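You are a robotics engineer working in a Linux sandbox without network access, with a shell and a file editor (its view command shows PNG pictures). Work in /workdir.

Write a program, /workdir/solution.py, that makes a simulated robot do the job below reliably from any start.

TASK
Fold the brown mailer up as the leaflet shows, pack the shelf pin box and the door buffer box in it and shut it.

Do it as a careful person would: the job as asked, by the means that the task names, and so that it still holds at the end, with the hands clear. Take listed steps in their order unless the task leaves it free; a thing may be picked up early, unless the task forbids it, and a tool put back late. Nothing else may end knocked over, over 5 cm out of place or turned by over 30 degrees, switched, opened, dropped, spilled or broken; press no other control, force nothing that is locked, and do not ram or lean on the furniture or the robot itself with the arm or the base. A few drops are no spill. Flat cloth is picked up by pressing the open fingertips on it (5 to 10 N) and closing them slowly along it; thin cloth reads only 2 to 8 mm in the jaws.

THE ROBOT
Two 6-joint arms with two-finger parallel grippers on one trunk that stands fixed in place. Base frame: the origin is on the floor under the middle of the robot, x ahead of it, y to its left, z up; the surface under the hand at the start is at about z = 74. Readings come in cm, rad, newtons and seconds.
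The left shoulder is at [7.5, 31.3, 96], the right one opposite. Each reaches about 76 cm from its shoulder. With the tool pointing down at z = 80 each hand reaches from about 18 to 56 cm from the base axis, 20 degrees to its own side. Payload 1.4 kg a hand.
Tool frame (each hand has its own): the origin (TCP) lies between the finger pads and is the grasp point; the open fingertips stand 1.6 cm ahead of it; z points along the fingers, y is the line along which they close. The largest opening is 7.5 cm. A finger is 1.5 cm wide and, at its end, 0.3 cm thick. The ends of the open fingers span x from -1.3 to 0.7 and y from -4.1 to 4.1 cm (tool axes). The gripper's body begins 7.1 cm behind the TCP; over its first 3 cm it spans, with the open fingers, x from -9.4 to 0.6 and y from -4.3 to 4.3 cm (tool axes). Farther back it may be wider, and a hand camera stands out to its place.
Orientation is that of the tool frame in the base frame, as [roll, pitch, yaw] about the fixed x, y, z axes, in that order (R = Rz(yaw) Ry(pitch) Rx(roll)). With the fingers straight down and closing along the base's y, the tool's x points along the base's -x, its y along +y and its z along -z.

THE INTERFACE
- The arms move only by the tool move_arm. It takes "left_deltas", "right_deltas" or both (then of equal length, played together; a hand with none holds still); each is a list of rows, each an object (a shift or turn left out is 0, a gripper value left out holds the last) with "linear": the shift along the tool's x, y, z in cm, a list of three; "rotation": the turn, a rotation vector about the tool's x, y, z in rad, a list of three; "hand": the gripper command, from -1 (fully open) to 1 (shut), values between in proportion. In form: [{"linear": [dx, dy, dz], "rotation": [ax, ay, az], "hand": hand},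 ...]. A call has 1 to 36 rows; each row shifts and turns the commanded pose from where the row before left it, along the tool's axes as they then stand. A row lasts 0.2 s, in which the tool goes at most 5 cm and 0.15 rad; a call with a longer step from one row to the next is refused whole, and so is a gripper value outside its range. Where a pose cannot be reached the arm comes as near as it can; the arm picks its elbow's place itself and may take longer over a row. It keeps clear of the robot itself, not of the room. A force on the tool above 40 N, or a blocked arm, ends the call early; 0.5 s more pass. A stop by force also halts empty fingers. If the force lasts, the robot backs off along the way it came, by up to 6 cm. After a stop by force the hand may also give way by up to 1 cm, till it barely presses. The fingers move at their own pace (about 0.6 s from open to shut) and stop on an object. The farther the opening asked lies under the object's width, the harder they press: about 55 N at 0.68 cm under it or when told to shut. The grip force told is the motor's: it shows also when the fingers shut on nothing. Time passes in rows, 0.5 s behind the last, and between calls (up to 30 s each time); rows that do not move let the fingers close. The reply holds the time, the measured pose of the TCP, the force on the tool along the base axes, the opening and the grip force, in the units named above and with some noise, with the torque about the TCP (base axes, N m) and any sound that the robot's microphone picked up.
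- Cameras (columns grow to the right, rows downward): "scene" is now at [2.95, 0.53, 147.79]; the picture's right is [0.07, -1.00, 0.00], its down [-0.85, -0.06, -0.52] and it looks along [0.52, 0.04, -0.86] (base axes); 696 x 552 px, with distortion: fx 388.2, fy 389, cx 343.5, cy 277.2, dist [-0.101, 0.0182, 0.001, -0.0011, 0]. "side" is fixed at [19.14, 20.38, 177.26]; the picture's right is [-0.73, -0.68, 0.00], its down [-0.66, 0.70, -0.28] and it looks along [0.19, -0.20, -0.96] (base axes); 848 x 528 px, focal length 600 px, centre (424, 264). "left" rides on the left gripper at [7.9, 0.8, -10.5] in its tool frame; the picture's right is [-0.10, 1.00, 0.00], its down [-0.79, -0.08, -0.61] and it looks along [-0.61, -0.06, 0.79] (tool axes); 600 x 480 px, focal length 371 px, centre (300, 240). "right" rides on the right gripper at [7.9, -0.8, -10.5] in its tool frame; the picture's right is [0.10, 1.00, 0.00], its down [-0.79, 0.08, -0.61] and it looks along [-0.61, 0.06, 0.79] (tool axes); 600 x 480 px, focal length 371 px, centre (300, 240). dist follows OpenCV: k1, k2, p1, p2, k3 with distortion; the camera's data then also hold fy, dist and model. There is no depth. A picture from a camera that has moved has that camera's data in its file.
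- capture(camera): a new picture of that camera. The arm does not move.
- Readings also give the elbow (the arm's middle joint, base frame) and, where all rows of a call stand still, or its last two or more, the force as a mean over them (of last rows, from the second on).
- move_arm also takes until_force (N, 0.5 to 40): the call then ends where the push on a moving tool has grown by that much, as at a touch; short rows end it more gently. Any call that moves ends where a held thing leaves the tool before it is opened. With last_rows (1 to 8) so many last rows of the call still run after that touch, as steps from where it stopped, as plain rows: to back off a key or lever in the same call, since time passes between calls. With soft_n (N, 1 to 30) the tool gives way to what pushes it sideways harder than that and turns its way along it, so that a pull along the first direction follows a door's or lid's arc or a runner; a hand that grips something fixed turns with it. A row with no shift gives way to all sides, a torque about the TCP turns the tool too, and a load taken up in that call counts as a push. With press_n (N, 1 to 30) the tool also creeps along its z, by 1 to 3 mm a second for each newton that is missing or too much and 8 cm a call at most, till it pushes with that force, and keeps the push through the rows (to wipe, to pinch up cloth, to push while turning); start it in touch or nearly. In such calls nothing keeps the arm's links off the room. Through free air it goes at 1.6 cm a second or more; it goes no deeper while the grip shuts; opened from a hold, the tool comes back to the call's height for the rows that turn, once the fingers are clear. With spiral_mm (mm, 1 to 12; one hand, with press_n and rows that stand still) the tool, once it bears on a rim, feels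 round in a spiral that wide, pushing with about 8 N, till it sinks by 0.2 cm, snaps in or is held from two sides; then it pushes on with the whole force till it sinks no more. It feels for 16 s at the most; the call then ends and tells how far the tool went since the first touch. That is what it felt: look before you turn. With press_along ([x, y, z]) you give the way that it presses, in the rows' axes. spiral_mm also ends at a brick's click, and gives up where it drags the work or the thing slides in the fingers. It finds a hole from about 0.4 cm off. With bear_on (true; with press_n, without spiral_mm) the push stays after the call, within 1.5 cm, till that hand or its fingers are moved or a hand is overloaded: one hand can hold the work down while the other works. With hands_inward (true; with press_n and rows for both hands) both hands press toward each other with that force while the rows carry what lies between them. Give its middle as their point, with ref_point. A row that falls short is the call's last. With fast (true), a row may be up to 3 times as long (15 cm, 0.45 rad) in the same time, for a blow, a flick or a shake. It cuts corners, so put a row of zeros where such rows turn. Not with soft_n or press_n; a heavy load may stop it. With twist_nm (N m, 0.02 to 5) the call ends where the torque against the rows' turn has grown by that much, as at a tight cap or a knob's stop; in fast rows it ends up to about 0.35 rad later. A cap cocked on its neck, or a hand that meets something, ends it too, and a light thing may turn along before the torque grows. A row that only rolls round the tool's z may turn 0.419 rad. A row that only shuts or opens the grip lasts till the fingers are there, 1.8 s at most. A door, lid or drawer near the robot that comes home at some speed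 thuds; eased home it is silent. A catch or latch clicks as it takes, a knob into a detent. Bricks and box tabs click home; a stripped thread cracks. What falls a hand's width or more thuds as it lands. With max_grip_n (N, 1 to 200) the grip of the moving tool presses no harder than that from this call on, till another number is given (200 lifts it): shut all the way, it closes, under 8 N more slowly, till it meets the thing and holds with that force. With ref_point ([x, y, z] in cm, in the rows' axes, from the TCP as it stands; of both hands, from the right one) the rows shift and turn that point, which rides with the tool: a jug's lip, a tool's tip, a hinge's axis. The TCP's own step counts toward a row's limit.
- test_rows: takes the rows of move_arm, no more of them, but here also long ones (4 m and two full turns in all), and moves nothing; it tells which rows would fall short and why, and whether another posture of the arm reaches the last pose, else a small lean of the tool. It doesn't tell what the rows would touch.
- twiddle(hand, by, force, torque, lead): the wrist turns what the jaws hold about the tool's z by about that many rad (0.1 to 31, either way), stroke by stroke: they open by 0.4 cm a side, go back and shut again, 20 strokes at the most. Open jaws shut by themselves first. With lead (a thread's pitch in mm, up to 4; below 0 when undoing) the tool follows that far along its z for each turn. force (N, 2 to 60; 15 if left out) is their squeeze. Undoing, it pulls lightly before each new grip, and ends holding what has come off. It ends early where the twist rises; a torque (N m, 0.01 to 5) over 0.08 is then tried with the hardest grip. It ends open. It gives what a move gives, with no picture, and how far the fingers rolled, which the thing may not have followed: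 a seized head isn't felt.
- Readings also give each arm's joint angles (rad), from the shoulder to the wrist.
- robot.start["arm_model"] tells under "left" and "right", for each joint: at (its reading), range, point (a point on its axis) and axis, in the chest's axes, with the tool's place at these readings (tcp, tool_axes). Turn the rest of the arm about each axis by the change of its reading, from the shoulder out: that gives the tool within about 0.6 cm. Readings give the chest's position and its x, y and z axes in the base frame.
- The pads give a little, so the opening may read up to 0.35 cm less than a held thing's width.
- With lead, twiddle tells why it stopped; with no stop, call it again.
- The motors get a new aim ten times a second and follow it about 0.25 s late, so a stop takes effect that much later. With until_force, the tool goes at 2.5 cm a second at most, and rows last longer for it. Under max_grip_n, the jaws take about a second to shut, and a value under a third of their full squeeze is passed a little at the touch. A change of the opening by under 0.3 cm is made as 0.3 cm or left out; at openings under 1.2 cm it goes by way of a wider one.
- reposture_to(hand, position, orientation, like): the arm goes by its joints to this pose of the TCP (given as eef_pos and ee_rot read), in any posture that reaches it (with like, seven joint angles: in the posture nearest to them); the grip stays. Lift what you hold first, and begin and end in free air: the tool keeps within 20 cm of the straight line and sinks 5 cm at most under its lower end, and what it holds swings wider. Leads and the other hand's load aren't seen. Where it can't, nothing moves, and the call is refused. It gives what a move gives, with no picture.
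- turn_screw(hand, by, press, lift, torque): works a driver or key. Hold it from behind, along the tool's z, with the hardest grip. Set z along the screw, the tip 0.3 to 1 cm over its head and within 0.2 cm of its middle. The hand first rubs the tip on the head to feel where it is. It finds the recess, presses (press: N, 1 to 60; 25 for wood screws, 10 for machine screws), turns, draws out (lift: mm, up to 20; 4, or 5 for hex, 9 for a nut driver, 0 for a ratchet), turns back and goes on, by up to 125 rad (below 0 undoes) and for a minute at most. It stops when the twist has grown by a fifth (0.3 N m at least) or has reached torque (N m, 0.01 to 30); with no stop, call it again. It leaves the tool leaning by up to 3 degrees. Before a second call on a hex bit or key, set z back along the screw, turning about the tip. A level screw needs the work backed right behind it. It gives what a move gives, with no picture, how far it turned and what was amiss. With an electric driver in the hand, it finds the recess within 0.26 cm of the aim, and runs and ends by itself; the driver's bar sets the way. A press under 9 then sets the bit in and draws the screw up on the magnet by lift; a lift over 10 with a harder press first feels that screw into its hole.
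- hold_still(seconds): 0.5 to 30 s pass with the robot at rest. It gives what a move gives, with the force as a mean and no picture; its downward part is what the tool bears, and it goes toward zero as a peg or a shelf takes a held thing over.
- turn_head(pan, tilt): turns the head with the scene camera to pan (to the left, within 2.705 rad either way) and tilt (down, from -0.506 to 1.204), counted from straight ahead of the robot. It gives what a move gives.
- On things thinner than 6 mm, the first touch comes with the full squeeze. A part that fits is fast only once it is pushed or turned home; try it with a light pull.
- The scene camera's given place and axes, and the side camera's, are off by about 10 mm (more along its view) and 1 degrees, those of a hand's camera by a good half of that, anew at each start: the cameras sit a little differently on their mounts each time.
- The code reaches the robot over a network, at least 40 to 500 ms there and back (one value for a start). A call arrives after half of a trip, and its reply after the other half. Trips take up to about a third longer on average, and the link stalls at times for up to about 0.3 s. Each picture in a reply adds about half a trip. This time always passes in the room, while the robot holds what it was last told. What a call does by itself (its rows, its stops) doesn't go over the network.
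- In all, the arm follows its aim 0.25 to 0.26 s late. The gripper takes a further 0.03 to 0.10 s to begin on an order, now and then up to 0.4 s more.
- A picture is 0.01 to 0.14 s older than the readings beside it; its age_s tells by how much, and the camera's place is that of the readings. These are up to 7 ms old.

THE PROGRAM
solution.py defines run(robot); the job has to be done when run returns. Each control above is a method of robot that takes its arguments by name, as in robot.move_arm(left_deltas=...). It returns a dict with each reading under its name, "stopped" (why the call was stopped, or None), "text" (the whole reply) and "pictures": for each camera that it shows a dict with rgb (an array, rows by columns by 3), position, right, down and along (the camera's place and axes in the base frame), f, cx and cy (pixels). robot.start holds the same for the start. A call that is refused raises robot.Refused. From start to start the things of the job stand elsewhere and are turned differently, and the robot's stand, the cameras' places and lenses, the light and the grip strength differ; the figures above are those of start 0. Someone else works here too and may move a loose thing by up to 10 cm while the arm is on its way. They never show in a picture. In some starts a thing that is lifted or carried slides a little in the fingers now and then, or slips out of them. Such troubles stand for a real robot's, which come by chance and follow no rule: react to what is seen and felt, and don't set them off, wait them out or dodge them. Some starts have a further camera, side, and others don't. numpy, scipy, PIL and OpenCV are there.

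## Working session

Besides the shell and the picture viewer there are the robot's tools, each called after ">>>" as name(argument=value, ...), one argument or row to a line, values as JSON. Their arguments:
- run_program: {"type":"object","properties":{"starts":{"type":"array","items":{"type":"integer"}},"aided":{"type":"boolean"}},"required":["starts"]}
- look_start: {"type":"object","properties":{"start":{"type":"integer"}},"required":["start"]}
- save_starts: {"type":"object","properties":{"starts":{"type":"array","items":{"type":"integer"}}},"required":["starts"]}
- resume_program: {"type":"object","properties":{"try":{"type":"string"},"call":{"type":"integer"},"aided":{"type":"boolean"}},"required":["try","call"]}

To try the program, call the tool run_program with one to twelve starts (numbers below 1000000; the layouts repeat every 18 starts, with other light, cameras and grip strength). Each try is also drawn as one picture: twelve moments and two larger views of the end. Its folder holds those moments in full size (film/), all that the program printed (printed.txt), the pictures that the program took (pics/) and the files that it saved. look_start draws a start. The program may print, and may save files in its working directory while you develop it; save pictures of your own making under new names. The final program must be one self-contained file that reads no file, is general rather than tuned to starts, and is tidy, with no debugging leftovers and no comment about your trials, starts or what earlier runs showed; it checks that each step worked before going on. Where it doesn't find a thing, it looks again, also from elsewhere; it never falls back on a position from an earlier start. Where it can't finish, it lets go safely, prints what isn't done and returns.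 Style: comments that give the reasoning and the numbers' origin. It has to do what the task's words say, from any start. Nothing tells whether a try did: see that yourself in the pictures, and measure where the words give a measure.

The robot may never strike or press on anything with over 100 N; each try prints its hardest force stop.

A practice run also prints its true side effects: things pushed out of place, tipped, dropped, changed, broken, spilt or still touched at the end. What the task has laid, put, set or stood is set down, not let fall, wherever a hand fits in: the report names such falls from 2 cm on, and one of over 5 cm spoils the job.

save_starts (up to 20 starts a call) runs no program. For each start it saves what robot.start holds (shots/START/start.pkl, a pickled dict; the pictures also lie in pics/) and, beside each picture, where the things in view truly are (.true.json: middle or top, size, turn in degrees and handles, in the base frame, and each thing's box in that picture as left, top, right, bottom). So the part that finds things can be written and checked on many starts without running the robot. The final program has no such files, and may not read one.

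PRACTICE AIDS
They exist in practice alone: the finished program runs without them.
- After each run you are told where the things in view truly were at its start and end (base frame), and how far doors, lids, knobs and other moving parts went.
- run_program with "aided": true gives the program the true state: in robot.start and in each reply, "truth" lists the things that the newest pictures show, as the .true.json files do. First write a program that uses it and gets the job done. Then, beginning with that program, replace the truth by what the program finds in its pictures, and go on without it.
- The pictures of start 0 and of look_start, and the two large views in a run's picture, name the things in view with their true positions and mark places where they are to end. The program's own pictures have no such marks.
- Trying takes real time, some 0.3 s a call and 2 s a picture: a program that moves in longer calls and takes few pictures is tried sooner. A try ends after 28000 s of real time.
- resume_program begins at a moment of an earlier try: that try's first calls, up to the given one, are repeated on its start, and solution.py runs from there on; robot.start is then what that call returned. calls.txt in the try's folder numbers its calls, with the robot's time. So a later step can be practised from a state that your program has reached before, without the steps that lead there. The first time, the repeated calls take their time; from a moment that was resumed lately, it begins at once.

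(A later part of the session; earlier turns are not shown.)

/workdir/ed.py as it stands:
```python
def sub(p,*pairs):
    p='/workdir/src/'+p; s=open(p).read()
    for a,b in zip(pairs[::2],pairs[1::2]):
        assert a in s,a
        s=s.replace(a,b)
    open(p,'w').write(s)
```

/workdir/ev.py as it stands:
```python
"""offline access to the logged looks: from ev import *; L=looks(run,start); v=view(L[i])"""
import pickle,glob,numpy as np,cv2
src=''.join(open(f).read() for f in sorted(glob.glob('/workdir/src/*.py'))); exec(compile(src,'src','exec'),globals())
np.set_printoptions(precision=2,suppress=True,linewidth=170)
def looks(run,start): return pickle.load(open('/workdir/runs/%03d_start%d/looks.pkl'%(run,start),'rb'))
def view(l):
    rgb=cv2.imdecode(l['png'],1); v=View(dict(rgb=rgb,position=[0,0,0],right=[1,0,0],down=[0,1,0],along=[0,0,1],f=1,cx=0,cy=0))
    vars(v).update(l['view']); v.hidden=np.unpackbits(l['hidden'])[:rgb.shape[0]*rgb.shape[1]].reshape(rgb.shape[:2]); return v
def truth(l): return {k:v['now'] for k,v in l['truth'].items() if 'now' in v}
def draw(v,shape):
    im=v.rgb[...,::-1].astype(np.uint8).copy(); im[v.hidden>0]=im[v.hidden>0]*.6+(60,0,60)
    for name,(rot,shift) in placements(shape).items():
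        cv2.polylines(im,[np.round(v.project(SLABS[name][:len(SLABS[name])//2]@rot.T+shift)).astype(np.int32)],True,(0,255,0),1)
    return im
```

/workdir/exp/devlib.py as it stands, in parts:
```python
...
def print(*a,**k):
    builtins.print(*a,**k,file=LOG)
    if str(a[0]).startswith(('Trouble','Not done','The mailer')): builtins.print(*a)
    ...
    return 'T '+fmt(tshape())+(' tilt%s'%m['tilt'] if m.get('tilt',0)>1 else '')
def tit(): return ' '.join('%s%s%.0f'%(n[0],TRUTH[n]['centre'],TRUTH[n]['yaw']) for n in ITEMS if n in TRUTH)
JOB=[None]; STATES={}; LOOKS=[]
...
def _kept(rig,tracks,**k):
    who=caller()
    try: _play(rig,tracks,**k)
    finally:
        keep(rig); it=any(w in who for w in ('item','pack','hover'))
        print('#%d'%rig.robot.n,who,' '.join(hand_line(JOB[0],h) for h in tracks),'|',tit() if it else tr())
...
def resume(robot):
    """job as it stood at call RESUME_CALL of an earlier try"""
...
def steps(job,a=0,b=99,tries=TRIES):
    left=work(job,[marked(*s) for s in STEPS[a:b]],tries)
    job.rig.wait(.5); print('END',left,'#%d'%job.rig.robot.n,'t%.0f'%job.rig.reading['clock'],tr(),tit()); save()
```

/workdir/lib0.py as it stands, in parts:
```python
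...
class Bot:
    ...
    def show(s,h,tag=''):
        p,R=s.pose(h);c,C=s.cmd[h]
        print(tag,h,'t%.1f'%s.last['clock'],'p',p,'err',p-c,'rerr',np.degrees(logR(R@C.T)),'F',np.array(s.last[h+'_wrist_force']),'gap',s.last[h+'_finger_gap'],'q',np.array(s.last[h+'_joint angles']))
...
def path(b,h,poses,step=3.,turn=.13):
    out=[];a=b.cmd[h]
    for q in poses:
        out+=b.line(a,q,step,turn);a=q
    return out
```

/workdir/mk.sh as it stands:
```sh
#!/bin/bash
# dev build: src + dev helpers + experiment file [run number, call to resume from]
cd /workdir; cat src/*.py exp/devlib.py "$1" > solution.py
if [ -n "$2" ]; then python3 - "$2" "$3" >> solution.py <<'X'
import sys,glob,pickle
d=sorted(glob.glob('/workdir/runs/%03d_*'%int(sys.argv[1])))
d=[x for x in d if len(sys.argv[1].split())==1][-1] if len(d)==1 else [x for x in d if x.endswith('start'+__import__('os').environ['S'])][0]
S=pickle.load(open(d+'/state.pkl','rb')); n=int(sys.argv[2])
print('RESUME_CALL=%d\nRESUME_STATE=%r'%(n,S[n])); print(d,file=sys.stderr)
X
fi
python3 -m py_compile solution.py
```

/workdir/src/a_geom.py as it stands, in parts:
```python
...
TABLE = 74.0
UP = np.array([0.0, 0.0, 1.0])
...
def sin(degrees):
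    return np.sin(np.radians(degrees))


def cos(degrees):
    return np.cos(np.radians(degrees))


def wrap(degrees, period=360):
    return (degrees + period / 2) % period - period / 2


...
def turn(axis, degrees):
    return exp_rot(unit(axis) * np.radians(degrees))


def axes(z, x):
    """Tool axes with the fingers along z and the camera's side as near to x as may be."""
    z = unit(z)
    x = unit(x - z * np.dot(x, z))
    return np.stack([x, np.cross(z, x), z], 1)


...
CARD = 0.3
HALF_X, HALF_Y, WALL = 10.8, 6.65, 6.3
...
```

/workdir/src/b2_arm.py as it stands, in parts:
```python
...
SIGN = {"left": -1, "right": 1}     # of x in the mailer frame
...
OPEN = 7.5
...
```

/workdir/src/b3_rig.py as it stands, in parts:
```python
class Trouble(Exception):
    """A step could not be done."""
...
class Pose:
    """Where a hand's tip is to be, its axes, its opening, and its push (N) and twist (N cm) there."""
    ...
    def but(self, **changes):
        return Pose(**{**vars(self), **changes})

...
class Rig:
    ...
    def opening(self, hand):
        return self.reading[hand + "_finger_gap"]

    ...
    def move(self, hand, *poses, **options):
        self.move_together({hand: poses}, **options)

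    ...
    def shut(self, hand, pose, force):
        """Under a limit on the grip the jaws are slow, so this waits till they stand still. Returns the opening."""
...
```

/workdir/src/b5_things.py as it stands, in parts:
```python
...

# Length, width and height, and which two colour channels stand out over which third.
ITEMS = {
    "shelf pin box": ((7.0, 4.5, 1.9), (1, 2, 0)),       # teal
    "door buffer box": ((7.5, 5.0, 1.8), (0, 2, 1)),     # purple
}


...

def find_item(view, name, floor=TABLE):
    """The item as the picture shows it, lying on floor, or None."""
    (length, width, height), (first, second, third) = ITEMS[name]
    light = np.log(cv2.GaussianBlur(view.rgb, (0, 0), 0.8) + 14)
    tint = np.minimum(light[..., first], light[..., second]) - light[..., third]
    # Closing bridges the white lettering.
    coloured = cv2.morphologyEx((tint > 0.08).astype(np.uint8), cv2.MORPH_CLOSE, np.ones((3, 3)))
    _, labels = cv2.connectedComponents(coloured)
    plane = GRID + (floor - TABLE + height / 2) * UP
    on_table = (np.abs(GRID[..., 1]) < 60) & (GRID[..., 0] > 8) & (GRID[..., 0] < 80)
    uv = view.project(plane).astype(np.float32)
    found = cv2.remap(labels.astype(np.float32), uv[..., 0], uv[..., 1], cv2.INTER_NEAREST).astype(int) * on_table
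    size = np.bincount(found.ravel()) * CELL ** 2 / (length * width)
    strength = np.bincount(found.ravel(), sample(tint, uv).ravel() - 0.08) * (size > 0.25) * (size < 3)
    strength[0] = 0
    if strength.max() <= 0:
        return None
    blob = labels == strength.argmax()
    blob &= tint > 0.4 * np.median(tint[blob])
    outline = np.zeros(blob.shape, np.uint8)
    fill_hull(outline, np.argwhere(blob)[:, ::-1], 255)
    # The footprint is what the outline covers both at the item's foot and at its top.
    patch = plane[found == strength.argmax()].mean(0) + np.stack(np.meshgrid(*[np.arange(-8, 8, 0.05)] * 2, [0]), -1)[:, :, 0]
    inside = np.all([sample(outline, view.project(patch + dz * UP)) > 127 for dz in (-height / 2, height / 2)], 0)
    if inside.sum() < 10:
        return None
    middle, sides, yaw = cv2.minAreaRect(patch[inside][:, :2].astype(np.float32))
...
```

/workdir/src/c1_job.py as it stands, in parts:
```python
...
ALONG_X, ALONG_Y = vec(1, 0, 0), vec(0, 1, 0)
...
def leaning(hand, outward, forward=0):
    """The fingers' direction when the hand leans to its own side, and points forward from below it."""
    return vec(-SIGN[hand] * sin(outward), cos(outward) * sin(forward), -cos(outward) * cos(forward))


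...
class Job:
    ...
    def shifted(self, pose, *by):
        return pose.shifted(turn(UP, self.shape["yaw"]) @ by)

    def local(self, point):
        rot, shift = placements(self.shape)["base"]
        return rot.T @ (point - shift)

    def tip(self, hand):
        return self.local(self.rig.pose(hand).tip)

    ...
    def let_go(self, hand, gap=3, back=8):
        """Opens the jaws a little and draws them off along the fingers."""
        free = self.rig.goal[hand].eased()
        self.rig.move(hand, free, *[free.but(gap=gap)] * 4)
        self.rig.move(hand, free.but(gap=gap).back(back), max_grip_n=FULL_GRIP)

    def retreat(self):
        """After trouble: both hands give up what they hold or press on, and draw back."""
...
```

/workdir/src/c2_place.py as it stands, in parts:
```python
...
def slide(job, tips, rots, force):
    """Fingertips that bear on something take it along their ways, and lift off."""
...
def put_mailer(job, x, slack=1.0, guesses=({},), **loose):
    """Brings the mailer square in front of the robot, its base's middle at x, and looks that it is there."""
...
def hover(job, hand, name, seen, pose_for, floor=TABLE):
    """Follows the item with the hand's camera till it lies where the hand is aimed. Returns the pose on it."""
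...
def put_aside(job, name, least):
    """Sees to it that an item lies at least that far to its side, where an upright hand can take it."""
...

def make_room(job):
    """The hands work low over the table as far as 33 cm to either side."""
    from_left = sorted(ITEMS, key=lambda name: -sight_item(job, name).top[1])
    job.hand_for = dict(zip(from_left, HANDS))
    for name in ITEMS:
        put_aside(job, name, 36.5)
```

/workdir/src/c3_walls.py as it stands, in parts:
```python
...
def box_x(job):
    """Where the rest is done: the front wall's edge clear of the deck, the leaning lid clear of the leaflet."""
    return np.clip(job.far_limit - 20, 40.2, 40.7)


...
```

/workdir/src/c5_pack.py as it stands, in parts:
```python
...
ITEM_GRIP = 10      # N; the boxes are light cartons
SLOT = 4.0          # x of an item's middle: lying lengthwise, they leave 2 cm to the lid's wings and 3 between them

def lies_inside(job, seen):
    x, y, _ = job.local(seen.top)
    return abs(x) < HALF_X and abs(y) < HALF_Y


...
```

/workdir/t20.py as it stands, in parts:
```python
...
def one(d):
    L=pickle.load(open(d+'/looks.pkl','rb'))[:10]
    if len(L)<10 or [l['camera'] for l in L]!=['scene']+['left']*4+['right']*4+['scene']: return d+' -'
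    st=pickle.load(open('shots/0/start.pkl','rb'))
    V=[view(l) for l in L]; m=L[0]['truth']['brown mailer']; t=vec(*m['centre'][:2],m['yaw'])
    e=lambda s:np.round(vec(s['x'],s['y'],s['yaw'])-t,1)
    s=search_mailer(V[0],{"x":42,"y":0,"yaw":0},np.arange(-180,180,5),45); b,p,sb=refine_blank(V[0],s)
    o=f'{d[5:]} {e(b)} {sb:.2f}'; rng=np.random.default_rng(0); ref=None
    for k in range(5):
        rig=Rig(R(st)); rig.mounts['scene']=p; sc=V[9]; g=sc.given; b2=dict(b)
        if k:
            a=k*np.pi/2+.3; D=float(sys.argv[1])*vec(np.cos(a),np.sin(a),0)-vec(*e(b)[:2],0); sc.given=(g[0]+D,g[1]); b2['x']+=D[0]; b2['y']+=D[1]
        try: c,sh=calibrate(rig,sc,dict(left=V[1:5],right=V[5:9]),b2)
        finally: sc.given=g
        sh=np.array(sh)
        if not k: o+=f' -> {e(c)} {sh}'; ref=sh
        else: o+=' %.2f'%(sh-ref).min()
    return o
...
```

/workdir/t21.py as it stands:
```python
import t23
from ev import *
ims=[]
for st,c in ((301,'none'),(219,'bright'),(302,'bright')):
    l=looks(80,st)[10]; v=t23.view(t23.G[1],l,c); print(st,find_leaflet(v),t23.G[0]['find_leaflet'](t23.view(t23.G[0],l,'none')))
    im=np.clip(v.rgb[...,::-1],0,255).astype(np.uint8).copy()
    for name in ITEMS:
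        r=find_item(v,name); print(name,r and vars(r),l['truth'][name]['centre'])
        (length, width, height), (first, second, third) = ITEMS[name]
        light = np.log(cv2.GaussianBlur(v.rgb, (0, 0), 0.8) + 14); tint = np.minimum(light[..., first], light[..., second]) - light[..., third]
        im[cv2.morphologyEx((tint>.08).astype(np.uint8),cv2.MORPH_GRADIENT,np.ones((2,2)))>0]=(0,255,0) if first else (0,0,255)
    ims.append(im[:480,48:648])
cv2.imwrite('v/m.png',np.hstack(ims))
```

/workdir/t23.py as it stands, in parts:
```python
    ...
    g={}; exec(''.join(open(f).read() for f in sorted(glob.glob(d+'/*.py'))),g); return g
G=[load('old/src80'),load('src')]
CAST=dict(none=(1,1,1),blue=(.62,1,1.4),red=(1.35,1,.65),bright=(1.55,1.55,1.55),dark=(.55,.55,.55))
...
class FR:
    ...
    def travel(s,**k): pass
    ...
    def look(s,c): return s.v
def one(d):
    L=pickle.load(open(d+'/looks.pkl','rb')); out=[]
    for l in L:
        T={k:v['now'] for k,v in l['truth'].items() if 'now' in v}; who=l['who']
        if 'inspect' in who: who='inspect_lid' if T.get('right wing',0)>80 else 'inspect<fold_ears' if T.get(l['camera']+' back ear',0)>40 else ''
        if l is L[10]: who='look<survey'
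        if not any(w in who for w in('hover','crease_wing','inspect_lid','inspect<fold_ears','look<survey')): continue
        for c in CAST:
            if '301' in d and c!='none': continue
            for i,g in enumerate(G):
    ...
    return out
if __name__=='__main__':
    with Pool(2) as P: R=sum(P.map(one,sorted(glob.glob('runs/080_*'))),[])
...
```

```bash
cd /workdir && sed -i "s/((301,'none'),(219,'bright'),(302,'bright'))/((210,'none'),)/" t21.py && python3 t21.py; grep -m3 "ITEM\|LOOK" runs/080_start210/log.txt;  grep -A22 "STEP pack the door" runs/080_start210/log.txt | cut -c1-150 | tail -19; sed -n 65,220p src/c4_sides.py
```

```text
210 69.0 69.0
shelf pin box {'top': array([50.87, 13.54, 75.9 ]), 'yaw': 178.854248046875, 'whole': False} [51.7, 14.7, 74.9]
door buffer box {'top': array([ 40.15, -46.62,  75.8 ]), 'yaw': 72.18109893798828, 'whole': False} [43.6, -47.1, 74.9]
  LOOK 34.4 -11.0 -106 | T 35.7 -10.3 -105
  ITEM shelf ([50.9, 13.5, 75.9], 178, True) | s[51.7, 14.7, 74.9]178 d[43.6, -47.1, 74.9]145
  ITEM door  ([41.4, -47.8, 75.8], 144, True) | s[51.7, 14.7, 74.9]178 d[43.6, -47.1, 74.9]145
#267 hover<pack r 45.7,2.4,10.2 e-0.1,0.1,-0.1 F-2,-4,0 g7.46 | s[43.2, 4.0, 75.2]176 d[43.6, -47.1, 74.9]145
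  ITEM door  ([41.2, -47.8, 75.8], 143, True) | s[43.2, 4.0, 75.2]176 d[43.6, -47.1, 74.9]145
#269 pack<f r 46.9,3.9,2.8 e-0.0,-0.0,-0.2 F-2,-5,1 g7.46 | s[43.2, 4.0, 75.2]176 d[43.6, -47.1, 74.9]145
#270 pack<f r 47.0,4.5,0.5 e0.0,0.5,-0.1 F1,-0,2 g7.46 | s[43.2, 4.0, 75.2]176 d[43.6, -47.1, 74.9]145
#271 shut<pack r 47.0,4.3,0.1 e0.0,0.4,-0.4 F-1,1,-0 g4.89 | s[43.2, 4.0, 75.2]176 d[43.7, -47.0, 74.9]144
#272 wait 0.5 | T 42.8 0.2 -94 f89 b89 l-42 E90,90,90,90 L90,90,89 R90,89,90 W0,19
#273 pack<f r 47.0,4.2,3.0 e0.1,0.2,-0.6 F2,3,-3 g4.89 | s[43.2, 4.0, 75.2]176 d[43.6, -47.0, 77.7]144
#274 pack<f r 20.4,0.4,4.5 e0.4,0.1,-0.3 F-2,4,-1 g4.89 | s[43.2, 4.0, 75.2]176 d[41.6, -20.3, 79.1]176
#275 pack<f r 3.7,0.5,8.6 e-0.3,0.2,-0.1 F4,-5,0 g4.89 | s[43.2, 4.0, 75.2]176 d[42.7, -3.9, 83.2]176
#276 pack<f r 3.7,0.6,1.8 e-0.3,0.3,-0.0 F0,-1,1 g4.89 | s[43.2, 4.0, 75.2]176 d[42.8, -3.8, 76.4]176
#277 pack<f r 3.7,0.6,0.6 e-0.3,0.3,-0.1 F2,-4,1 g4.89 | s[43.2, 4.0, 75.2]176 d[42.9, -3.9, 75.2]176
#278 let_go<pack r 3.8,0.5,0.5 e-0.2,0.2,-0.3 F-1,1,-0 g6.19 | s[43.2, 4.0, 75.2]176 d[42.9, -3.9, 75.2]176
#279 let_go<pack r 3.8,-1.7,10.8 e-0.2,0.3,-0.7 F-1,2,-1 g6.19 | s[43.2, 4.0, 75.2]176 d[42.9, -3.9, 75.2]176
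#280 park<look r 47.1,-15.0,25.0 e0.2,0.4,0.0 F3,2,2 g7.49 | T 42.8 0.2 -94 f89 b89 l-42 E90,90,90,90 L90,90,89 R90,89,90 W0,19
  LOOK 41.5 -0.7 -95 f90 b90 l-52 E90,90,90,90 L90,90,90 R90,90,90 W0,18 | T 42.8 0.2 -94 f89 b89 l-42 E90,90,90,90 L90,90,89 R90,89,90 W0,19
  ITEM door  ([41.7, -4.8, 76.1], 177, True) | s[43.2, 4.0, 75.2]176 d[42.9, -3.9, 75.2]176
#282 wait 0.5 | T 42.8 0.2 -94 f89 b89 l-42 E90,90,90,90 L90,90,89 R90,89,90 W0,19
STEP fold in the lid's left wing #282 t723 T 42.8 0.2 -94 f89 b89 l-42 E90,90,90,90 L90,90,89 R90,89,90 W0,19 s[43.2, 4.0, 75.2]176 d[42.9, -3.9, 75.2
  LOOK 41.5 -0.7 -95 f90 b90 l-52 E90,90,90,90 L90,90,90 R90,90,90 W0,18 | T 42.8 0.2 -94 f89 b89 l-42 E90,90,90,90 L90,90,89 R90,89,90 W0,19
def hold_by_ear(job, hand):
    """Pinches a folded back ear, stands the back wall upright by it and bears down."""
    s, ear = SIGN[hand], f"{hand} back ear"

    # The wrist doesn't reach far enough to follow a wall that has sagged.
    forward = turn(ALONG_X, max(85 - job.shape["back"], 0))

    def at(gap):
        pose = job.pose((s * (EAR_X + 3.8), HALF_Y + 3.2, CARD / 2), (-s * sin(25), -cos(25), 0), s * ALONG_X, gap, panel=ear)
        rot = turn(UP, job.shape["yaw"])
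        return pose.but(rot=rot @ forward @ rot.T @ pose.rot)

    job.pinch(hand, at(4.5), FULL_GRIP, 9)
    job.shape.update({"back": 90, ear: 86})
    job.rig.move(hand, at(0).but(push=-3 * UP), at(0).but(push=-12 * UP), step=0.6)


def astride_side(job, hand, gap, lean=0, inward=0.4, height=3.6):
    return job.pose((SIGN[hand] * (HALF_X - inward), 0.5, height), leaning(hand, lean, 15), -ALONG_Y, gap)


def hold_by_side(job, hand):
    """Grips a finished side and bears down."""
    job.pinch(hand, astride_side(job, hand, 4), 25, 9)
    job.rig.move(hand, job.rig.goal[hand].but(push=-12 * UP))


def side_creases(hand, *angles):
    return dict(zip((f"{hand} outer", f"{hand} rim", f"{hand} inner"), angles))


def raise_side(job, hand):
    """Gets a finger under the edge of the side's three panels and stands them up."""
    rig, s, holder = job.rig, SIGN[hand], OTHER[hand]

    def under(angle, clear=0):
        lean, gap = np.interp(angle, [15, 75], [45, 0]), np.interp(angle, [45, 75], [0, 5.5])
        along, normal = vec(s * cos(angle), 0, sin(angle)), vec(-s * sin(angle), 0, cos(angle))
        edge = vec(s * (HALF_X + clear), 0.5, CARD / 2) + (SIDE_X - HALF_X) * along
        point = edge + 2.6 * leaning(hand, lean) + 0.6 * vec(s * cos(lean), 0, -sin(lean))
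        push = (normal - along * cos(angle)) * (clear == 0) * YIELD["side"] / (SIDE_X - HALF_X)
        return by_one_finger(job, hand, point, lean, gap, push, 1, 15)

    # The holder tips the box, so that the panel's edge leaves the table.
    held, (rot, shift) = rig.goal[holder], placements(job.shape)["base"]
    pivot, tilt = rot @ vec(-s * HALF_X, 0, 0) + shift, turn(rot[:, 1], -s * 8)
    tipped = Pose(pivot + tilt @ (held.tip - pivot), tilt @ held.rot, held.gap, -4 * UP, -s * 30 * rot[:, 1])
    rig.move(holder, tipped, step=0.6)
    rig.travel(**{hand: under(13, 4).shifted(7 * UP)})
    rig.move(hand, under(13, 4), under(13, 0.5), step=1.2)
    rig.move_together({holder: [held], hand: [under(20)]}, step=0.5)
    rig.move(hand, *[under(angle) for angle in (30, 45, 60, 75, 90)], step=0.8)


def curl_side(job, hand):
    """The inner finger takes the inner wall over the ears and down, till the jaws are astride the side."""
    rig, s, radius = job.rig, SIGN[hand], 4.0

    def over(bend):
        rim = min(0.6 * bend, 90)
        rot, shift = job.frame(f"{hand} inner", **side_creases(hand, 90, rim, bend - rim))
        point = rot @ vec(s * (INNER_X + radius), 0.5, -FINGER / 2) + shift
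        gap = np.clip(HALF_X - s * point[0] + np.interp(bend, [95, 115], [1.2, 0]), 0.8, 5.5)
        push = rot[:, 2] * YIELD["side"] / radius
        if bend > 90:       # from here on the jaws do the sideways part
            push = vec(-s, 0, push[2] * (bend < 140))
        return by_one_finger(job, hand, point, 0, gap if bend > 60 else 5.5, push, 1, 15)

    def beside(outer, lean, gap, down=0):
        normal = vec(-s * sin(outer), 0, cos(outer))
        point = vec(s * (HALF_X + 4.5 * cos(outer)), 0.5, 4.5 * sin(outer)) - FINGER * normal
        return by_one_finger(job, hand, point, lean, gap, 4 * normal - down * UP, -1, 25)

    if job.shape[f"{hand} rim"] < 30:
        raise_side(job, hand)
        way = [over(bend) for bend in (20, 40, 60, 75, 90, 105)]
    else:
        # A side that has sprung back keeps its curl. The outer finger stands it up, and the hand rolls over it.
        way = [beside(*a) for a in ((35, 55, OPEN), (65, 55, OPEN), (90, 55, OPEN), (90, 30, 6, 3), (90, 15, 5, 5))]
        rig.travel(**{hand: job.shifted(way[0].eased(), 6 * s, 0, 7)})
        rig.move(hand, job.shifted(way[0].eased(), 6 * s, 0, 0))
    rig.move(hand, *way, *[over(bend) for bend in (120, 135, 150)], step=0.5, max_grip_n=FULL_GRIP)


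def snap_tabs(job, hand):
    """Squeezes the inner wall home. Rolling the hand lets it ride up, so that its two tabs pass
    over the base; then the pads wipe it down, and the tabs drop into their slots."""
    rig, clicks = job.rig, job.rig.clicks

    def at(*args):
        return astride_side(job, hand, *args)

    rig.move(hand, at(2.0, 0, 1.0), *[at(0, 2, 0.8)] * 4, step=0.3, max_grip_n=FULL_GRIP)
    if rig.opening(hand) < 0.6:
        raise Trouble(f"the {hand} side is not between the fingers")
    rig.move(hand, *[at(0, 9, 0.5)] * 4, at(0), at(0), step=0.5)
    rig.move(hand, *[at(2.6)] * 4)
    high, low = at(0, -3, 0.4, 3.0), at(0, -3, 0.4, 2.2)
    for lean in (6, 9, 6, 12, 9):
        if rig.clicks >= clicks + 2:
            break
        rig.move(hand, at(2.6, lean, 0.4, 3.0))
        rig.move(hand, *[at(0, lean, 0.4, 3.0)] * 6, max_grip_n=25)
        rig.move(hand, *[at(0, a, 0.4, 3.0) for a in (0, 0, -6, -6, -3)], step=0.5)
        rig.move(hand, *[high] * 4, max_grip_n=12)
        with suppress(Stopped):
            rig.move(hand, high.but(push=-15 * UP), *[low.but(push=-20 * UP)] * 5, step=0.15)
        rig.move(hand, low, *[low.but(gap=2.6)] * 3, at(2.6), max_grip_n=FULL_GRIP)
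    if rig.clicks == clicks:
        raise Trouble(f"the {hand} side's tabs didn't click home")


def fold_side(job, hand):
    """Folds one side up, over the ears and down inside, while the other hand has the box in its grip."""
    holder, outer = OTHER[hand], f"{hand} outer"
    if outer in job.shape:
        likely = (0, 0, 0), (4, 25, 0), (25, 0, 0), (48, 5, 5), (52, 55, 45), (90, 80, 100)
        job.look([side_creases(hand, *angles) for angles in likely], **FOLDED)
        if job.shape[outer] < 10 < job.shape[f"{hand} rim"]:
            # The side has bent at its rim and not at its foot, so an ear holds it down.
            job.shape.update({f"{hand} back ear": EAR_IN - 1, f"{hand} front ear": EAR_IN - 1})
            fold_ears(job, hand)
            if f"{holder} outer" not in job.shape:
                right_front_wall(job)
    else:
        put_mailer(job, box_x(job), 2, **FOLDED)
        job.shape.update(side_creases(hand, 0, 0, 0))
    if f"{holder} outer" in job.shape:
        hold_by_side(job, holder)
    else:
        hold_by_ear(job, holder)
    if job.shape[outer] < 80:
        curl_side(job, hand)
    else:
        job.rig.travel(**{hand: astride_side(job, hand, 5).back(9)})
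        job.rig.move(hand, astride_side(job, hand, 5))
    snap_tabs(job, hand)
    job.shape.update(side_creases(hand, 90, 80, 100), front=90, back=90, **{f"{hand} back ear": 90, f"{hand} front ear": 90})
    job.let_go(hand)
    job.let_go(holder, 3, 5)
    job.lift_off(holder)


def seat_tabs(job):
    """A press on each rim takes the tabs all the way into their slots."""
    job.look(lid=8)
    for hand in HANDS:
        higher = job.press({hand: job.pose((SIGN[hand] * (HALF_X - 0.6), -1, WALL + CARD), -UP, SIGN[hand] * ALONG_X)}, 24)
        job.lift_off(hand)
        job.park()
        if abs(higher[hand]) > 1:
            raise Trouble(f"the {hand} rim is not at its height")
        job.shape.update(side_creases(hand, 90, 90, 90))
```

```bash
cd /workdir && cat > t24.py <<'X'
import pickle,glob,numpy as np,cv2,os,sys,json
from multiprocessing import Pool
cv2.setNumThreads(1)
def load(d,*subs):
    g={}; s=''.join(open(f).read() for f in sorted(glob.glob(d+'/*.py')))
    for a,b in subs: assert a in s; s=s.replace(a,b)
    exec(s,g); return g
T0='np.minimum(light[..., first], light[..., second]) - light[..., third]'
W=lambda w:(T0,'np.minimum((light[..., first]-light[..., third])*(%s if first==0 else 1), light[..., second] - light[..., third])'%w)
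TH=lambda t:[('tint > 0.08','tint > %s'%t),('ravel() - 0.08','ravel() - %s'%t)]
V={'old':load('old/src80'),'new':load('src'),'t.06':load('src',*TH(.06)),'w1.5':load('src',W(1.5)),'w1.5t.06':load('src',W(1.5),*TH(.06)),'w1.5t.05':load('src',W(1.5),*TH(.05)),
   'w1.5t.06m.3':load('src',W(1.5),*TH(.06),('0.4 * np.median(tint','0.3 * np.median(tint')),'w1.5t.06p':load('src',W(1.5),*TH(.06),('0.4 * np.median(tint[blob])','0.55 * np.percentile(tint[blob],35)'))}
def one(d):
    L=pickle.load(open(d+'/looks.pkl','rb')); out=[]
    if len(L)<40 or L[0]['n']>20: return out
    for l in L:
        if not ('hover' in l['who'] or 'make_room' in l['who'] or 'pack' in l['who']): continue
        m=l['truth']['brown mailer']; s=l['shape']; a=np.radians(s['yaw']-m['yaw']); R=np.array([[np.cos(a),-np.sin(a)],[np.sin(a),np.cos(a)]])
        for k,g in V.items():
            rgb=cv2.imdecode(l['png'],1); v=g['View'](dict(rgb=rgb,position=[0,0,0],right=[1,0,0],down=[0,1,0],along=[0,0,1],f=1,cx=0,cy=0)); vars(v).update(l['view'])
            names=list(g['ITEMS']) if l['camera']=='scene' else [min(g['ITEMS'],key=lambda n:np.linalg.norm(np.array(l['truth'][n]['centre'])-v.position))]
            for name in names:
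                r=g['find_item'](v,name); t=l['truth'][name]; p=R@(np.array(t['centre'][:2])-m['centre'][:2])+[s['x'],s['y']]
                out.append((k,l['camera']=='scene',r is None,bool(r and not r.whole),bool(r and abs(g['wrap'](r.yaw-t['yaw'],180))>8),bool(r and np.linalg.norm(r.top[:2]-p)>1.8),d[5:],l['n']))
    return out
if __name__=='__main__':
    with Pool(2) as P: R=sum(P.map(one,[d for d in sorted(glob.glob('runs/07[1-8]_*')+glob.glob('runs/08*')) if os.path.exists(d+'/looks.pkl')]),[])
    for k in V: print(k.ljust(12),*[(len(x),np.sum([r[2:6] for r in x],0)) for sc in(True,False) for x in [[r for r in R if r[:2]==(k,sc)]]],[r[6:] for r in R if r[0]==k and not r[1] and any(r[2:6])][:5])
X
time python3 t24.py
```

```text
old          (278, array([ 0, 46,  0,  0])) (132, array([0, 0, 0, 1])) [('080_start190', 43)]
new          (278, array([ 0, 64,  4,  1])) (132, array([0, 1, 1, 2])) [('078_start193', 270), ('080_start190', 43)]
t.06         (278, array([  0, 114,   0,   0])) (132, array([0, 0, 0, 1])) [('080_start190', 43)]
w1.5         (278, array([ 0, 73,  0,  0])) (132, array([0, 0, 0, 1])) [('080_start190', 43)]
w1.5t.06     (278, array([  0, 100,   0,   0])) (132, array([0, 0, 0, 1])) [('080_start190', 43)]
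w1.5t.05     (278, array([  0, 104,   0,   0])) (132, array([0, 0, 0, 1])) [('080_start190', 43)]
w1.5t.06m.3  (278, array([  0, 185,   0,   0])) (132, array([0, 0, 0, 1])) [('080_start190', 43)]
w1.5t.06p    (278, array([ 0, 53,  0,  0])) (132, array([0, 0, 0, 1])) [('080_start190', 43)]
real	1m55.683s
user	3m9.686s
sys	0m11.202s
```

```bash
cd /workdir && python3 - <<'X'
from ed import sub
sub('b5_things.py','''# Length, width and height, and which two colour channels stand out over which third.
ITEMS = {
    "shelf pin box": ((7.0, 4.5, 1.9), (1, 2, 0)),       # teal
    "door buffer box": ((7.5, 5.0, 1.8), (0, 2, 1)),     # purple
}
''','''# Length, width and height, and two contrasts of red, green and blue that the colour has to show.
ITEMS = {
    "shelf pin box": ((7.0, 4.5, 1.9), ((-1, 1, 0), (-1, 0, 1))),           # teal
    "door buffer box": ((7.5, 5.0, 1.8), ((1.5, -1.5, 0), (0, -1, 1))),     # purple
}
FAINT = 0.06        # the contrast that is left where a glossy top mirrors the light
''','''(length, width, height), (first, second, third) = ITEMS[name]''','''(length, width, height), contrasts = ITEMS[name]''',
'''np.minimum(light[..., first], light[..., second]) - light[..., third]''','''(light @ np.float32(contrasts).T).min(2)''',
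'tint > 0.08','tint > FAINT','ravel() - 0.08','ravel() - FAINT','0.4 * np.median(tint[blob])','0.55 * np.percentile(tint[blob], 35)')
s=open('src/c5_pack.py').read()
i=s.index('def lies_inside')
s=s[:i]+'''def lies_inside(job, seen, margin=0):
    x, y, _ = job.local(seen.top)
    return abs(x) < HALF_X + margin and abs(y) < HALF_Y + margin


def half_extent(job, name, seen):
    return np.abs(turn(UP, seen.yaw - job.shape["yaw"])) @ ITEMS[name][0] / 2


def lies_clear(job, name, seen):
    """The wings' edges come down at x = 7.7 on either side, and the tuck's edge at y = -5."""
    (x, y, _), half = job.local(seen.top), half_extent(job, name, seen)
    return lies_inside(job, seen) and abs(x) + half[0] < 7.7 and y - half[1] > -5


def set_down(job, hand, pose):
    """Goes down toward the pose till the hand, or what it holds, rests on something."""
    with suppress(Stopped):
        job.rig.move(hand, pose, step=0.3, until_force=9)


def carry_in(job, hand, name):
    rig, s, (_, width, height) = job.rig, SIGN[hand], ITEMS[name][0]
    low = 0.55      # of the fingertips over what the item lies on
    lean = 12       # toward the camera, which keeps the fingers' broad side off the back wall

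    def grasp(seen):
        """Across the width. Of the two ways round, the one with the camera nearer the shoulder is in the wrist's range."""
        x, y, _ = rig.arms[hand].points[0] - seen.top
        home = np.degrees(np.arctan2(y, x))
        camera = turn(UP, home + wrap(seen.yaw - home, 180))[:, 0]
        return Pose(seen.top - (height - low) * UP, axes(-cos(lean) * UP - sin(lean) * camera, camera), OPEN)

    pose = hover(job, hand, name, put_aside(job, name, 22), grasp)
    rig.move(hand, pose.shifted(2.5 * UP))
    rig.move(hand, pose, step=0.25, until_force=13)
    if abs(rig.shut(hand, pose.but(gap=0), ITEM_GRIP) - width) > 0.6:
        raise Trouble(f"the fingers don't hold the {name} across its width")
    inside = job.pose((s * SLOT, 0.3, CARD + low), leaning(hand, 0, lean), -ALONG_Y)
    beside, over = job.shifted(inside, 16 * s, 0, 3), (WALL + 1.6) * UP
    try:
        rig.move(hand, pose.but(gap=0).shifted(3 * UP))
        rig.travel(**{hand: beside})
        rig.move(hand, job.shifted(inside, 13 * s, 0, 0).shifted(over), inside.shifted(over))
        rig.move(hand, inside.shifted(UP), step=1.5)
    except Trouble:
        if rig.opening(hand) > width - 0.6:
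            set_down(job, hand, rig.goal[hand].but(gap=0).shifted((TABLE + low - rig.goal[hand].tip[2]) * UP))
        raise
    rig.move(hand, inside, inside.shifted(-0.1 * UP), step=0.3)
    job.let_go(hand, width + 1.2, 11)


def ease_in(job, hand, name, seen):
    """A fingertip on its top takes an item that has slipped to its place."""
    def on_top(x, y):
        return job.pose((x, y, CARD + ITEMS[name][0][2]), leaning(hand, 0, 20), -ALONG_Y)

    x, y, _ = job.local(seen.top)
    begin, end = on_top(x, np.clip(y, -3, 3)), on_top(SIGN[hand] * (6.4 - half_extent(job, name, seen)[0]), 0.5)
    job.rig.travel(**{hand: begin.shifted(9 * UP)})
    set_down(job, hand, begin)
    slide(job, {hand: np.linspace(job.rig.pose(hand).tip, end.tip, 5)}, {hand: [end.rot] * 5}, 8)


def pack(job, name):
    hand = job.hand_for[name]
    put_mailer(job, box_x(job), 1.4, lid=8)
    view = job.rig.look("scene")
    for _ in range(4):
        seen = find_item(view, name, TABLE + CARD)
        if seen and lies_clear(job, name, seen):
            return
        if seen and lies_inside(job, seen):
            ease_in(job, hand, name, seen)
        else:
            carry_in(job, hand, name)
        view = job.look(lid=8)
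    raise Trouble(f"the {name} doesn't lie in its place in the mailer")
'''
open('src/c5_pack.py','w').write(s)
X
grep -n "^#24[0-9]\|^#25[0-9]\|STEP pack" runs/080_start304/log.txt | cut -c1-110 | head -24; sed -n 1,111p src/a_geom.py | grep -n "=" | head -30
```

```text
238:#240 press<seat_tabs r 10.3,-1.0,8.2 e0.1,0.0,0.4 F1,-1,2 g0.00 | T 41.3 -0.1 -90 f89 b89 l-41 E90,90,90,9
239:#241 press<seat_tabs r 10.4,-1.3,6.6 e0.2,-0.3,-0.0 F-2,1,23 g0.00 | T 41.3 -0.1 -90 f89 b89 l-41 E90,90,9
240:#242 lift_off<seat_tabs r 10.3,-1.2,15.5 e0.1,-0.2,-0.1 F-0,1,-2 g0.00 | T 41.3 -0.1 -90 f89 b89 l-41 E90,
241:#243 park<seat_tabs r 46.2,-19.1,25.1 e0.2,-0.1,0.1 F1,0,1 g7.50 | T 41.3 -0.1 -90 f89 b89 l-41 E90,90,90,
242:#244 wait 0.5 | T 41.3 -0.1 -90 f89 b89 l-41 E90,90,90,90 L90,91,89 R90,90,90 W0,19
243:STEP pack the shelf pin box #244 t655 T 41.3 -0.1 -90 f89 b89 l-41 E90,90,90,90 L90,91,89 R90,90,90 W0,19 
247:#248 hover<pack l -39.6,-7.5,10.4 e-0.1,-0.1,0.0 F-1,-2,1 g7.50 | s[36.2, 40.5, 74.9]-165 d[36.4, -40.2, 7
249:#250 pack<f l -40.7,-5.5,3.0 e-0.1,-0.1,-0.0 F2,-2,2 g7.50 | s[36.2, 40.5, 74.9]-165 d[36.4, -40.2, 74.9]-
250:#251 pack<f l -40.7,-5.6,0.5 e-0.0,-0.2,-0.0 F0,0,1 g7.50 | s[36.2, 40.5, 74.9]-165 d[36.4, -40.2, 74.9]-1
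251:#252 shut<pack l -40.7,-5.5,0.5 e-0.1,-0.1,-0.1 F0,-2,0 g4.42 | s[36.3, 40.5, 75.0]-165 d[36.4, -40.2, 74.
252:#253 wait 0.5 | T 41.3 -0.1 -90 f89 b89 l-41 E90,90,90,90 L90,91,89 R90,90,90 W0,19
253:#254 pack<f l -40.7,-5.6,3.4 e-0.0,-0.1,-0.2 F0,-1,-3 g4.42 | s[36.2, 40.5, 77.8]-165 d[36.4, -40.2, 74.9]
254:#255 pack<f l -20.0,0.5,4.8 e0.0,0.2,-0.1 F-2,-4,-0 g4.42 | s[42.1, 19.8, 79.4]179 d[36.4, -40.2, 74.9]-13
255:#256 pack<f l -3.9,0.2,8.7 e0.1,-0.1,-0.0 F-4,-6,-2 g4.42 | s[41.7, 3.8, 83.1]179 d[36.4, -40.2, 74.9]-131
256:#257 pack<f l -4.0,0.3,2.0 e0.0,-0.0,0.1 F1,-1,1 g4.42 | s[41.8, 3.9, 76.4]179 d[36.4, -40.2, 74.9]-131
257:#258 pack<f l -3.9,0.2,0.9 e0.1,-0.1,0.2 F1,0,1 g4.42 | s[41.7, 3.9, 75.3]179 d[36.4, -40.2, 74.9]-131
258:#259 let_go<pack l -3.9,0.1,0.7 e0.1,-0.2,-0.1 F-1,-2,1 g5.71 | s[41.7, 3.9, 75.2]179 d[36.4, -40.2, 74.9]
264:STEP pack the door buffer box #263 t684 T 41.3 -0.1 -90 f89 b89 l-41 E90,90,90,90 L90,91,89 R90,90,90 W0,1
12:TABLE = 74.0
13:UP = np.array([0.0, 0.0, 1.0])
32:def wrap(degrees, period=360):
51:    z = unit(z)
52:    x = unit(x - z * np.dot(x, z))
60:CARD = 0.3
61:HALF_X, HALF_Y, WALL = 10.8, 6.65, 6.3
62:EAR_X, EAR = 10.48, 6.15
63:RIM_X, INNER_X, SIDE_X = 17.1, 17.8, 23.85
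64:LID_Y, TUCK_Y, TUCK = 12.95, 25.95, 5.7
65:WING_X, WING = 9.65, 5.45
73:    panels = {
81:    ear = [(EAR_X, 7.0), (EAR_X + EAR, 7.0), (EAR_X + EAR, 11.1), (14.3, 12.45), (EAR_X, 12.75)]
82:    right = {
93:            parent = parent if parent in panels else f"{side} {parent}"
94:            panels[f"{side} {name}"] = (parent, (s * x0, 0), (0, -s, 0), [(s * x, y) for x, y in outline])
98:PANELS = blank_panels()
105:    out = {"base": (turn(UP, shape["yaw"]), vec(shape["x"], shape["y"], TABLE))}
108:            rot, shift = out[parent]
109:            bend, pivot = turn(axis, shape.get(name, 0)), vec(*point, CARD / 2)
110:            out[name] = (rot @ bend, rot @ (pivot - bend @ pivot) + shift)
```

```bash
cd /workdir && python3 - <<'X'
from ed import sub
sub('c5_pack.py','x = 7.7 on either side, and the tuck\'s edge at y = -5.','x = 8.5 on either side, and the tuck\'s edge at y = -6.','< 7.7 and y - half[1] > -5','< 8.2 and y - half[1] > -5.7','(6.4 - half','(6.6 - half')
X
sed -i "s/for w in ('item','pack','hover')/for w in ('item','pack','hover','carry','ease_in','set_down')/; s/return ' '.join('%s%s%.0f'%(n\[0\],TRUTH\[n\]\['centre'\],TRUTH\[n\]\['yaw'\])/return ' '.join('%s%s%.0f%s'%(n[0],TRUTH[n]['centre'],TRUTH[n]['yaw'],' tilt%s'%TRUTH[n]['tilt'] if TRUTH[n].get('tilt',0)>3 else '')/" exp/devlib.py
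cat > exp/k.py <<'X'
def run(robot):
    job=resume(robot); rig=job.rig; name='shelf pin box'
    for k,(x,y) in enumerate(((-6.8,-2.5),(-8.5,0.3),(-10.3,0.3),(-12,0.3))):
        if k:
            seen=find_item(job.look(lid=8),name,TABLE+CARD); a,b,_=job.local(seen.top)
            d=wrap(seen.yaw-job.shape['yaw']-90,180); R=turn(UP,d)
            p=job.pose((a,b,CARD+.55),R@leaning('left',0,12),R@-ALONG_Y,6)
            rig.travel(left=p.shifted(10*UP)); rig.move('left',p,step=1); rig.shut('left',p.but(gap=0),10); rig.move('left',p.but(gap=0).shifted(8*UP))
        else: rig.move('left',rig.goal['left'].shifted(4*UP))
        p=job.pose((x,y,8.75),leaning('left',0,12),-ALONG_Y); rig.move('left',p); rig.move('left',*[p.but(gap=7)]*5); job.retreat()
        print('DROPPED',x,y); steps(job,10,11)
X
S=304 ./mk.sh exp/k.py 80 255
```

```text
/workdir/runs/080_start304
```

>>> resume_program(
  try="080_start304",
  call=255,
  aided=true,
)

```text
start 304: the program crashed; ended at 930 s after 142 calls; force stops 1, the hardest at 51 N; side effects: spare pins is still touched; spare pins was dropped, not set down; shelf pin box was let fall 8 cm into its place; picture: runs/087_start304/film.png
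truly, at the start (base frame, cm): brown mailer middle [35.1, -3.2, 74.1], turned -76.0 degrees; shelf pin box middle [34.5, 32.6, 74.9], turned -167.0 degrees; brown mailer inside top [35.5, -3.1, 74.3], turned -76.0 degrees; door buffer box middle [50.1, -38.7, 74.9], turned -131.0 degrees; brown mailer left outer wall middle [31.8, 10.4, 74.1], turned to 0.0 degrees (shut 90.0, open 0.0); brown mailer left wall top middle [31.0, 13.8, 74.1], turned to 0.0 degrees (shut 90.0, open 0.0); brown mailer left inner wall middle [30.2, 17.1, 74.1], turned to 0.0 degrees (shut 90.0, open 0.0); brown mailer right front ear middle [28.9, -18.6, 74.1], turned to -0.0 degrees (shut 90.0, open 0.0); brown mailer left front ear middle [22.6, 7.6, 74.1], turned to -0.0 degrees (shut 90.0, open 0.0); brown mailer left back ear middle [41.4, 12.1, 74.1], turned to 0.0 degrees (shut 90.0, open 0.0); brown mailer right outer wall middle [38.4, -16.8, 74.1], turned to 0.0 degrees (shut 90.0, open 0.0); brown mailer front wall middle [25.6, -5.5, 74.1], turned to 0.0 degrees (shut 90.0, open 0.0); brown mailer right wall top middle [39.3, -20.2, 74.1], turned to 0.0 degrees (shut 90.0, open 0.0); brown mailer right inner wall middle [40.1, -23.6, 74.1], turned to 0.0 degrees (shut 90.0, open 0.0); brown mailer back wall middle [44.7, -0.9, 74.1], turned to -0.0 degrees (shut 90.0, open 0.0); brown mailer right back ear middle [47.7, -14.1, 74.1], turned to 0.0 degrees (shut 90.0, open 0.0)
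truly, at the end (base frame, cm): brown mailer middle [40.3, -0.1, 74.1], turned -90.0 degrees; shelf pin box middle [40.8, 7.5, 76.4], turned -176.0 degrees; brown mailer inside top [40.7, -0.1, 74.3], turned -90.0 degrees; door buffer box middle [36.4, -40.2, 74.9], turned -131.0 degrees; brown mailer left back ear middle [44.1, 10.4, 77.2], turned to 89.6 degrees (shut 90.0, open 0.0); brown mailer left wall top middle [40.4, 10.4, 80.4], turned to 90.5 degrees (shut 90.0, open 0.0); brown mailer left outer wall middle [40.4, 10.8, 77.3], turned to 89.6 degrees (shut 90.0, open 0.0); brown mailer left inner wall middle [40.4, 10.0, 77.3], turned to 88.8 degrees (shut 90.0, open 0.0); brown mailer left front ear middle [36.7, 10.4, 77.2], turned to 89.6 degrees (shut 90.0, open 0.0); brown mailer left lid wing middle [51.9, 11.9, 85.0], turned to -1.5 degrees (shut 90.0, open 0.0); brown mailer back wall middle [47.0, -0.1, 77.3], turned to 89.6 degrees (shut 90.0, open 0.0); brown mailer lid middle [51.7, -0.2, 84.9], turned to -45.9 degrees (shut 90.0, open 0.0); brown mailer front wall middle [33.6, -0.1, 77.3], turned to 89.5 degrees (shut 90.0, open 0.0); brown mailer tuck flap middle [58.4, -0.2, 91.3], turned to 0.0 degrees (shut 90.0, open 0.0); brown mailer right inner wall middle [40.3, -10.2, 77.4], turned to 89.6 degrees (shut 90.0, open 0.0); brown mailer right back ear middle [43.9, -10.6, 77.2], turned to 89.6 degrees (shut 90.0, open 0.0)
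truly, parts that move: brown mailer left outer wall turns from 90 (shut) to 0 (open) degrees: 0 at the start, 0 to 90.4 on the way, 89.6 at the end; brown mailer left wall top turns from 90 (shut) to 0 (open) degrees: 0 at the start, -0.1 to 99.2 on the way, 90.5 at the end; brown mailer left inner wall turns from 90 (shut) to 0 (open) degrees: 0 at the start, 0 to 109.2 on the way, 88.8 at the end; brown mailer right front ear turns from 90 (shut) to 0 (open) degrees: -0 at the start, -24.4 to 150.9 on the way, 89.6 at the end; brown mailer left front ear turns from 90 (shut) to 0 (open) degrees: -0 at the start, -24.4 to 161.3 on the way, 89.6 at the end; brown mailer left back ear turns from 90 (shut) to 0 (open) degrees: 0 at the start, -17 to 155.9 on the way, 89.6 at the end; brown mailer right outer wall turns from 90 (shut) to 0 (open) degrees: 0 at the start, 0 to 90.4 on the way, 89.6 at the end; brown mailer front wall turns from 90 (shut) to 0 (open) degrees: 0 at the start, 0 to 145.1 on the way, 89.5 at the end
Trouble while trying to pack the shelf pin box: the shelf pin box doesn't lie in its place in the mailer
Trouble while trying to pack the shelf pin box: the shelf pin box is not where it was
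Trouble while trying to pack the shelf pin box: the shelf pin box is not where it was
Trouble while trying to pack the shelf pin box: the shelf pin box is not where it was
Traceback (most recent call last):
  File "solution.py", line 1905, in run
    rig.travel(left=p.shifted(10*UP)); rig.move('left',p,step=1); rig.shut('left',p.but(gap=0),10); rig.move('left',p.but(gap=0).shifted(8*UP))
                                       ~~~~~~~~^^^^^^^^^^^^^^^^^
  File "solution.py", line 476, in move
    self.move_together({hand: poses}, **options)
    ~~~~~~~~~~~~~~~~~~^^^^^^^^^^^^^^^^^^^^^^^^^^
  File "solution.py", line 486, in move_together
    self.play(tracks, **options)
    ~~~~~~~~~^^^^^^^^^^^^^^^^^^^
  File "solution.py", line 1861, in _kept
    try: _play(rig,tracks,**k)
         ~~~~~^^^^^^^^^^^^^^^^
  File "solution.py", line 463, in play
    raise Stopped(why or "a hand fell short")
<run_path>.Stopped: stopped in row 10 (left hand): the force on the tool passed its limit at 51 N (the readings are from after the stop); the commanded pose is now the measured one
```

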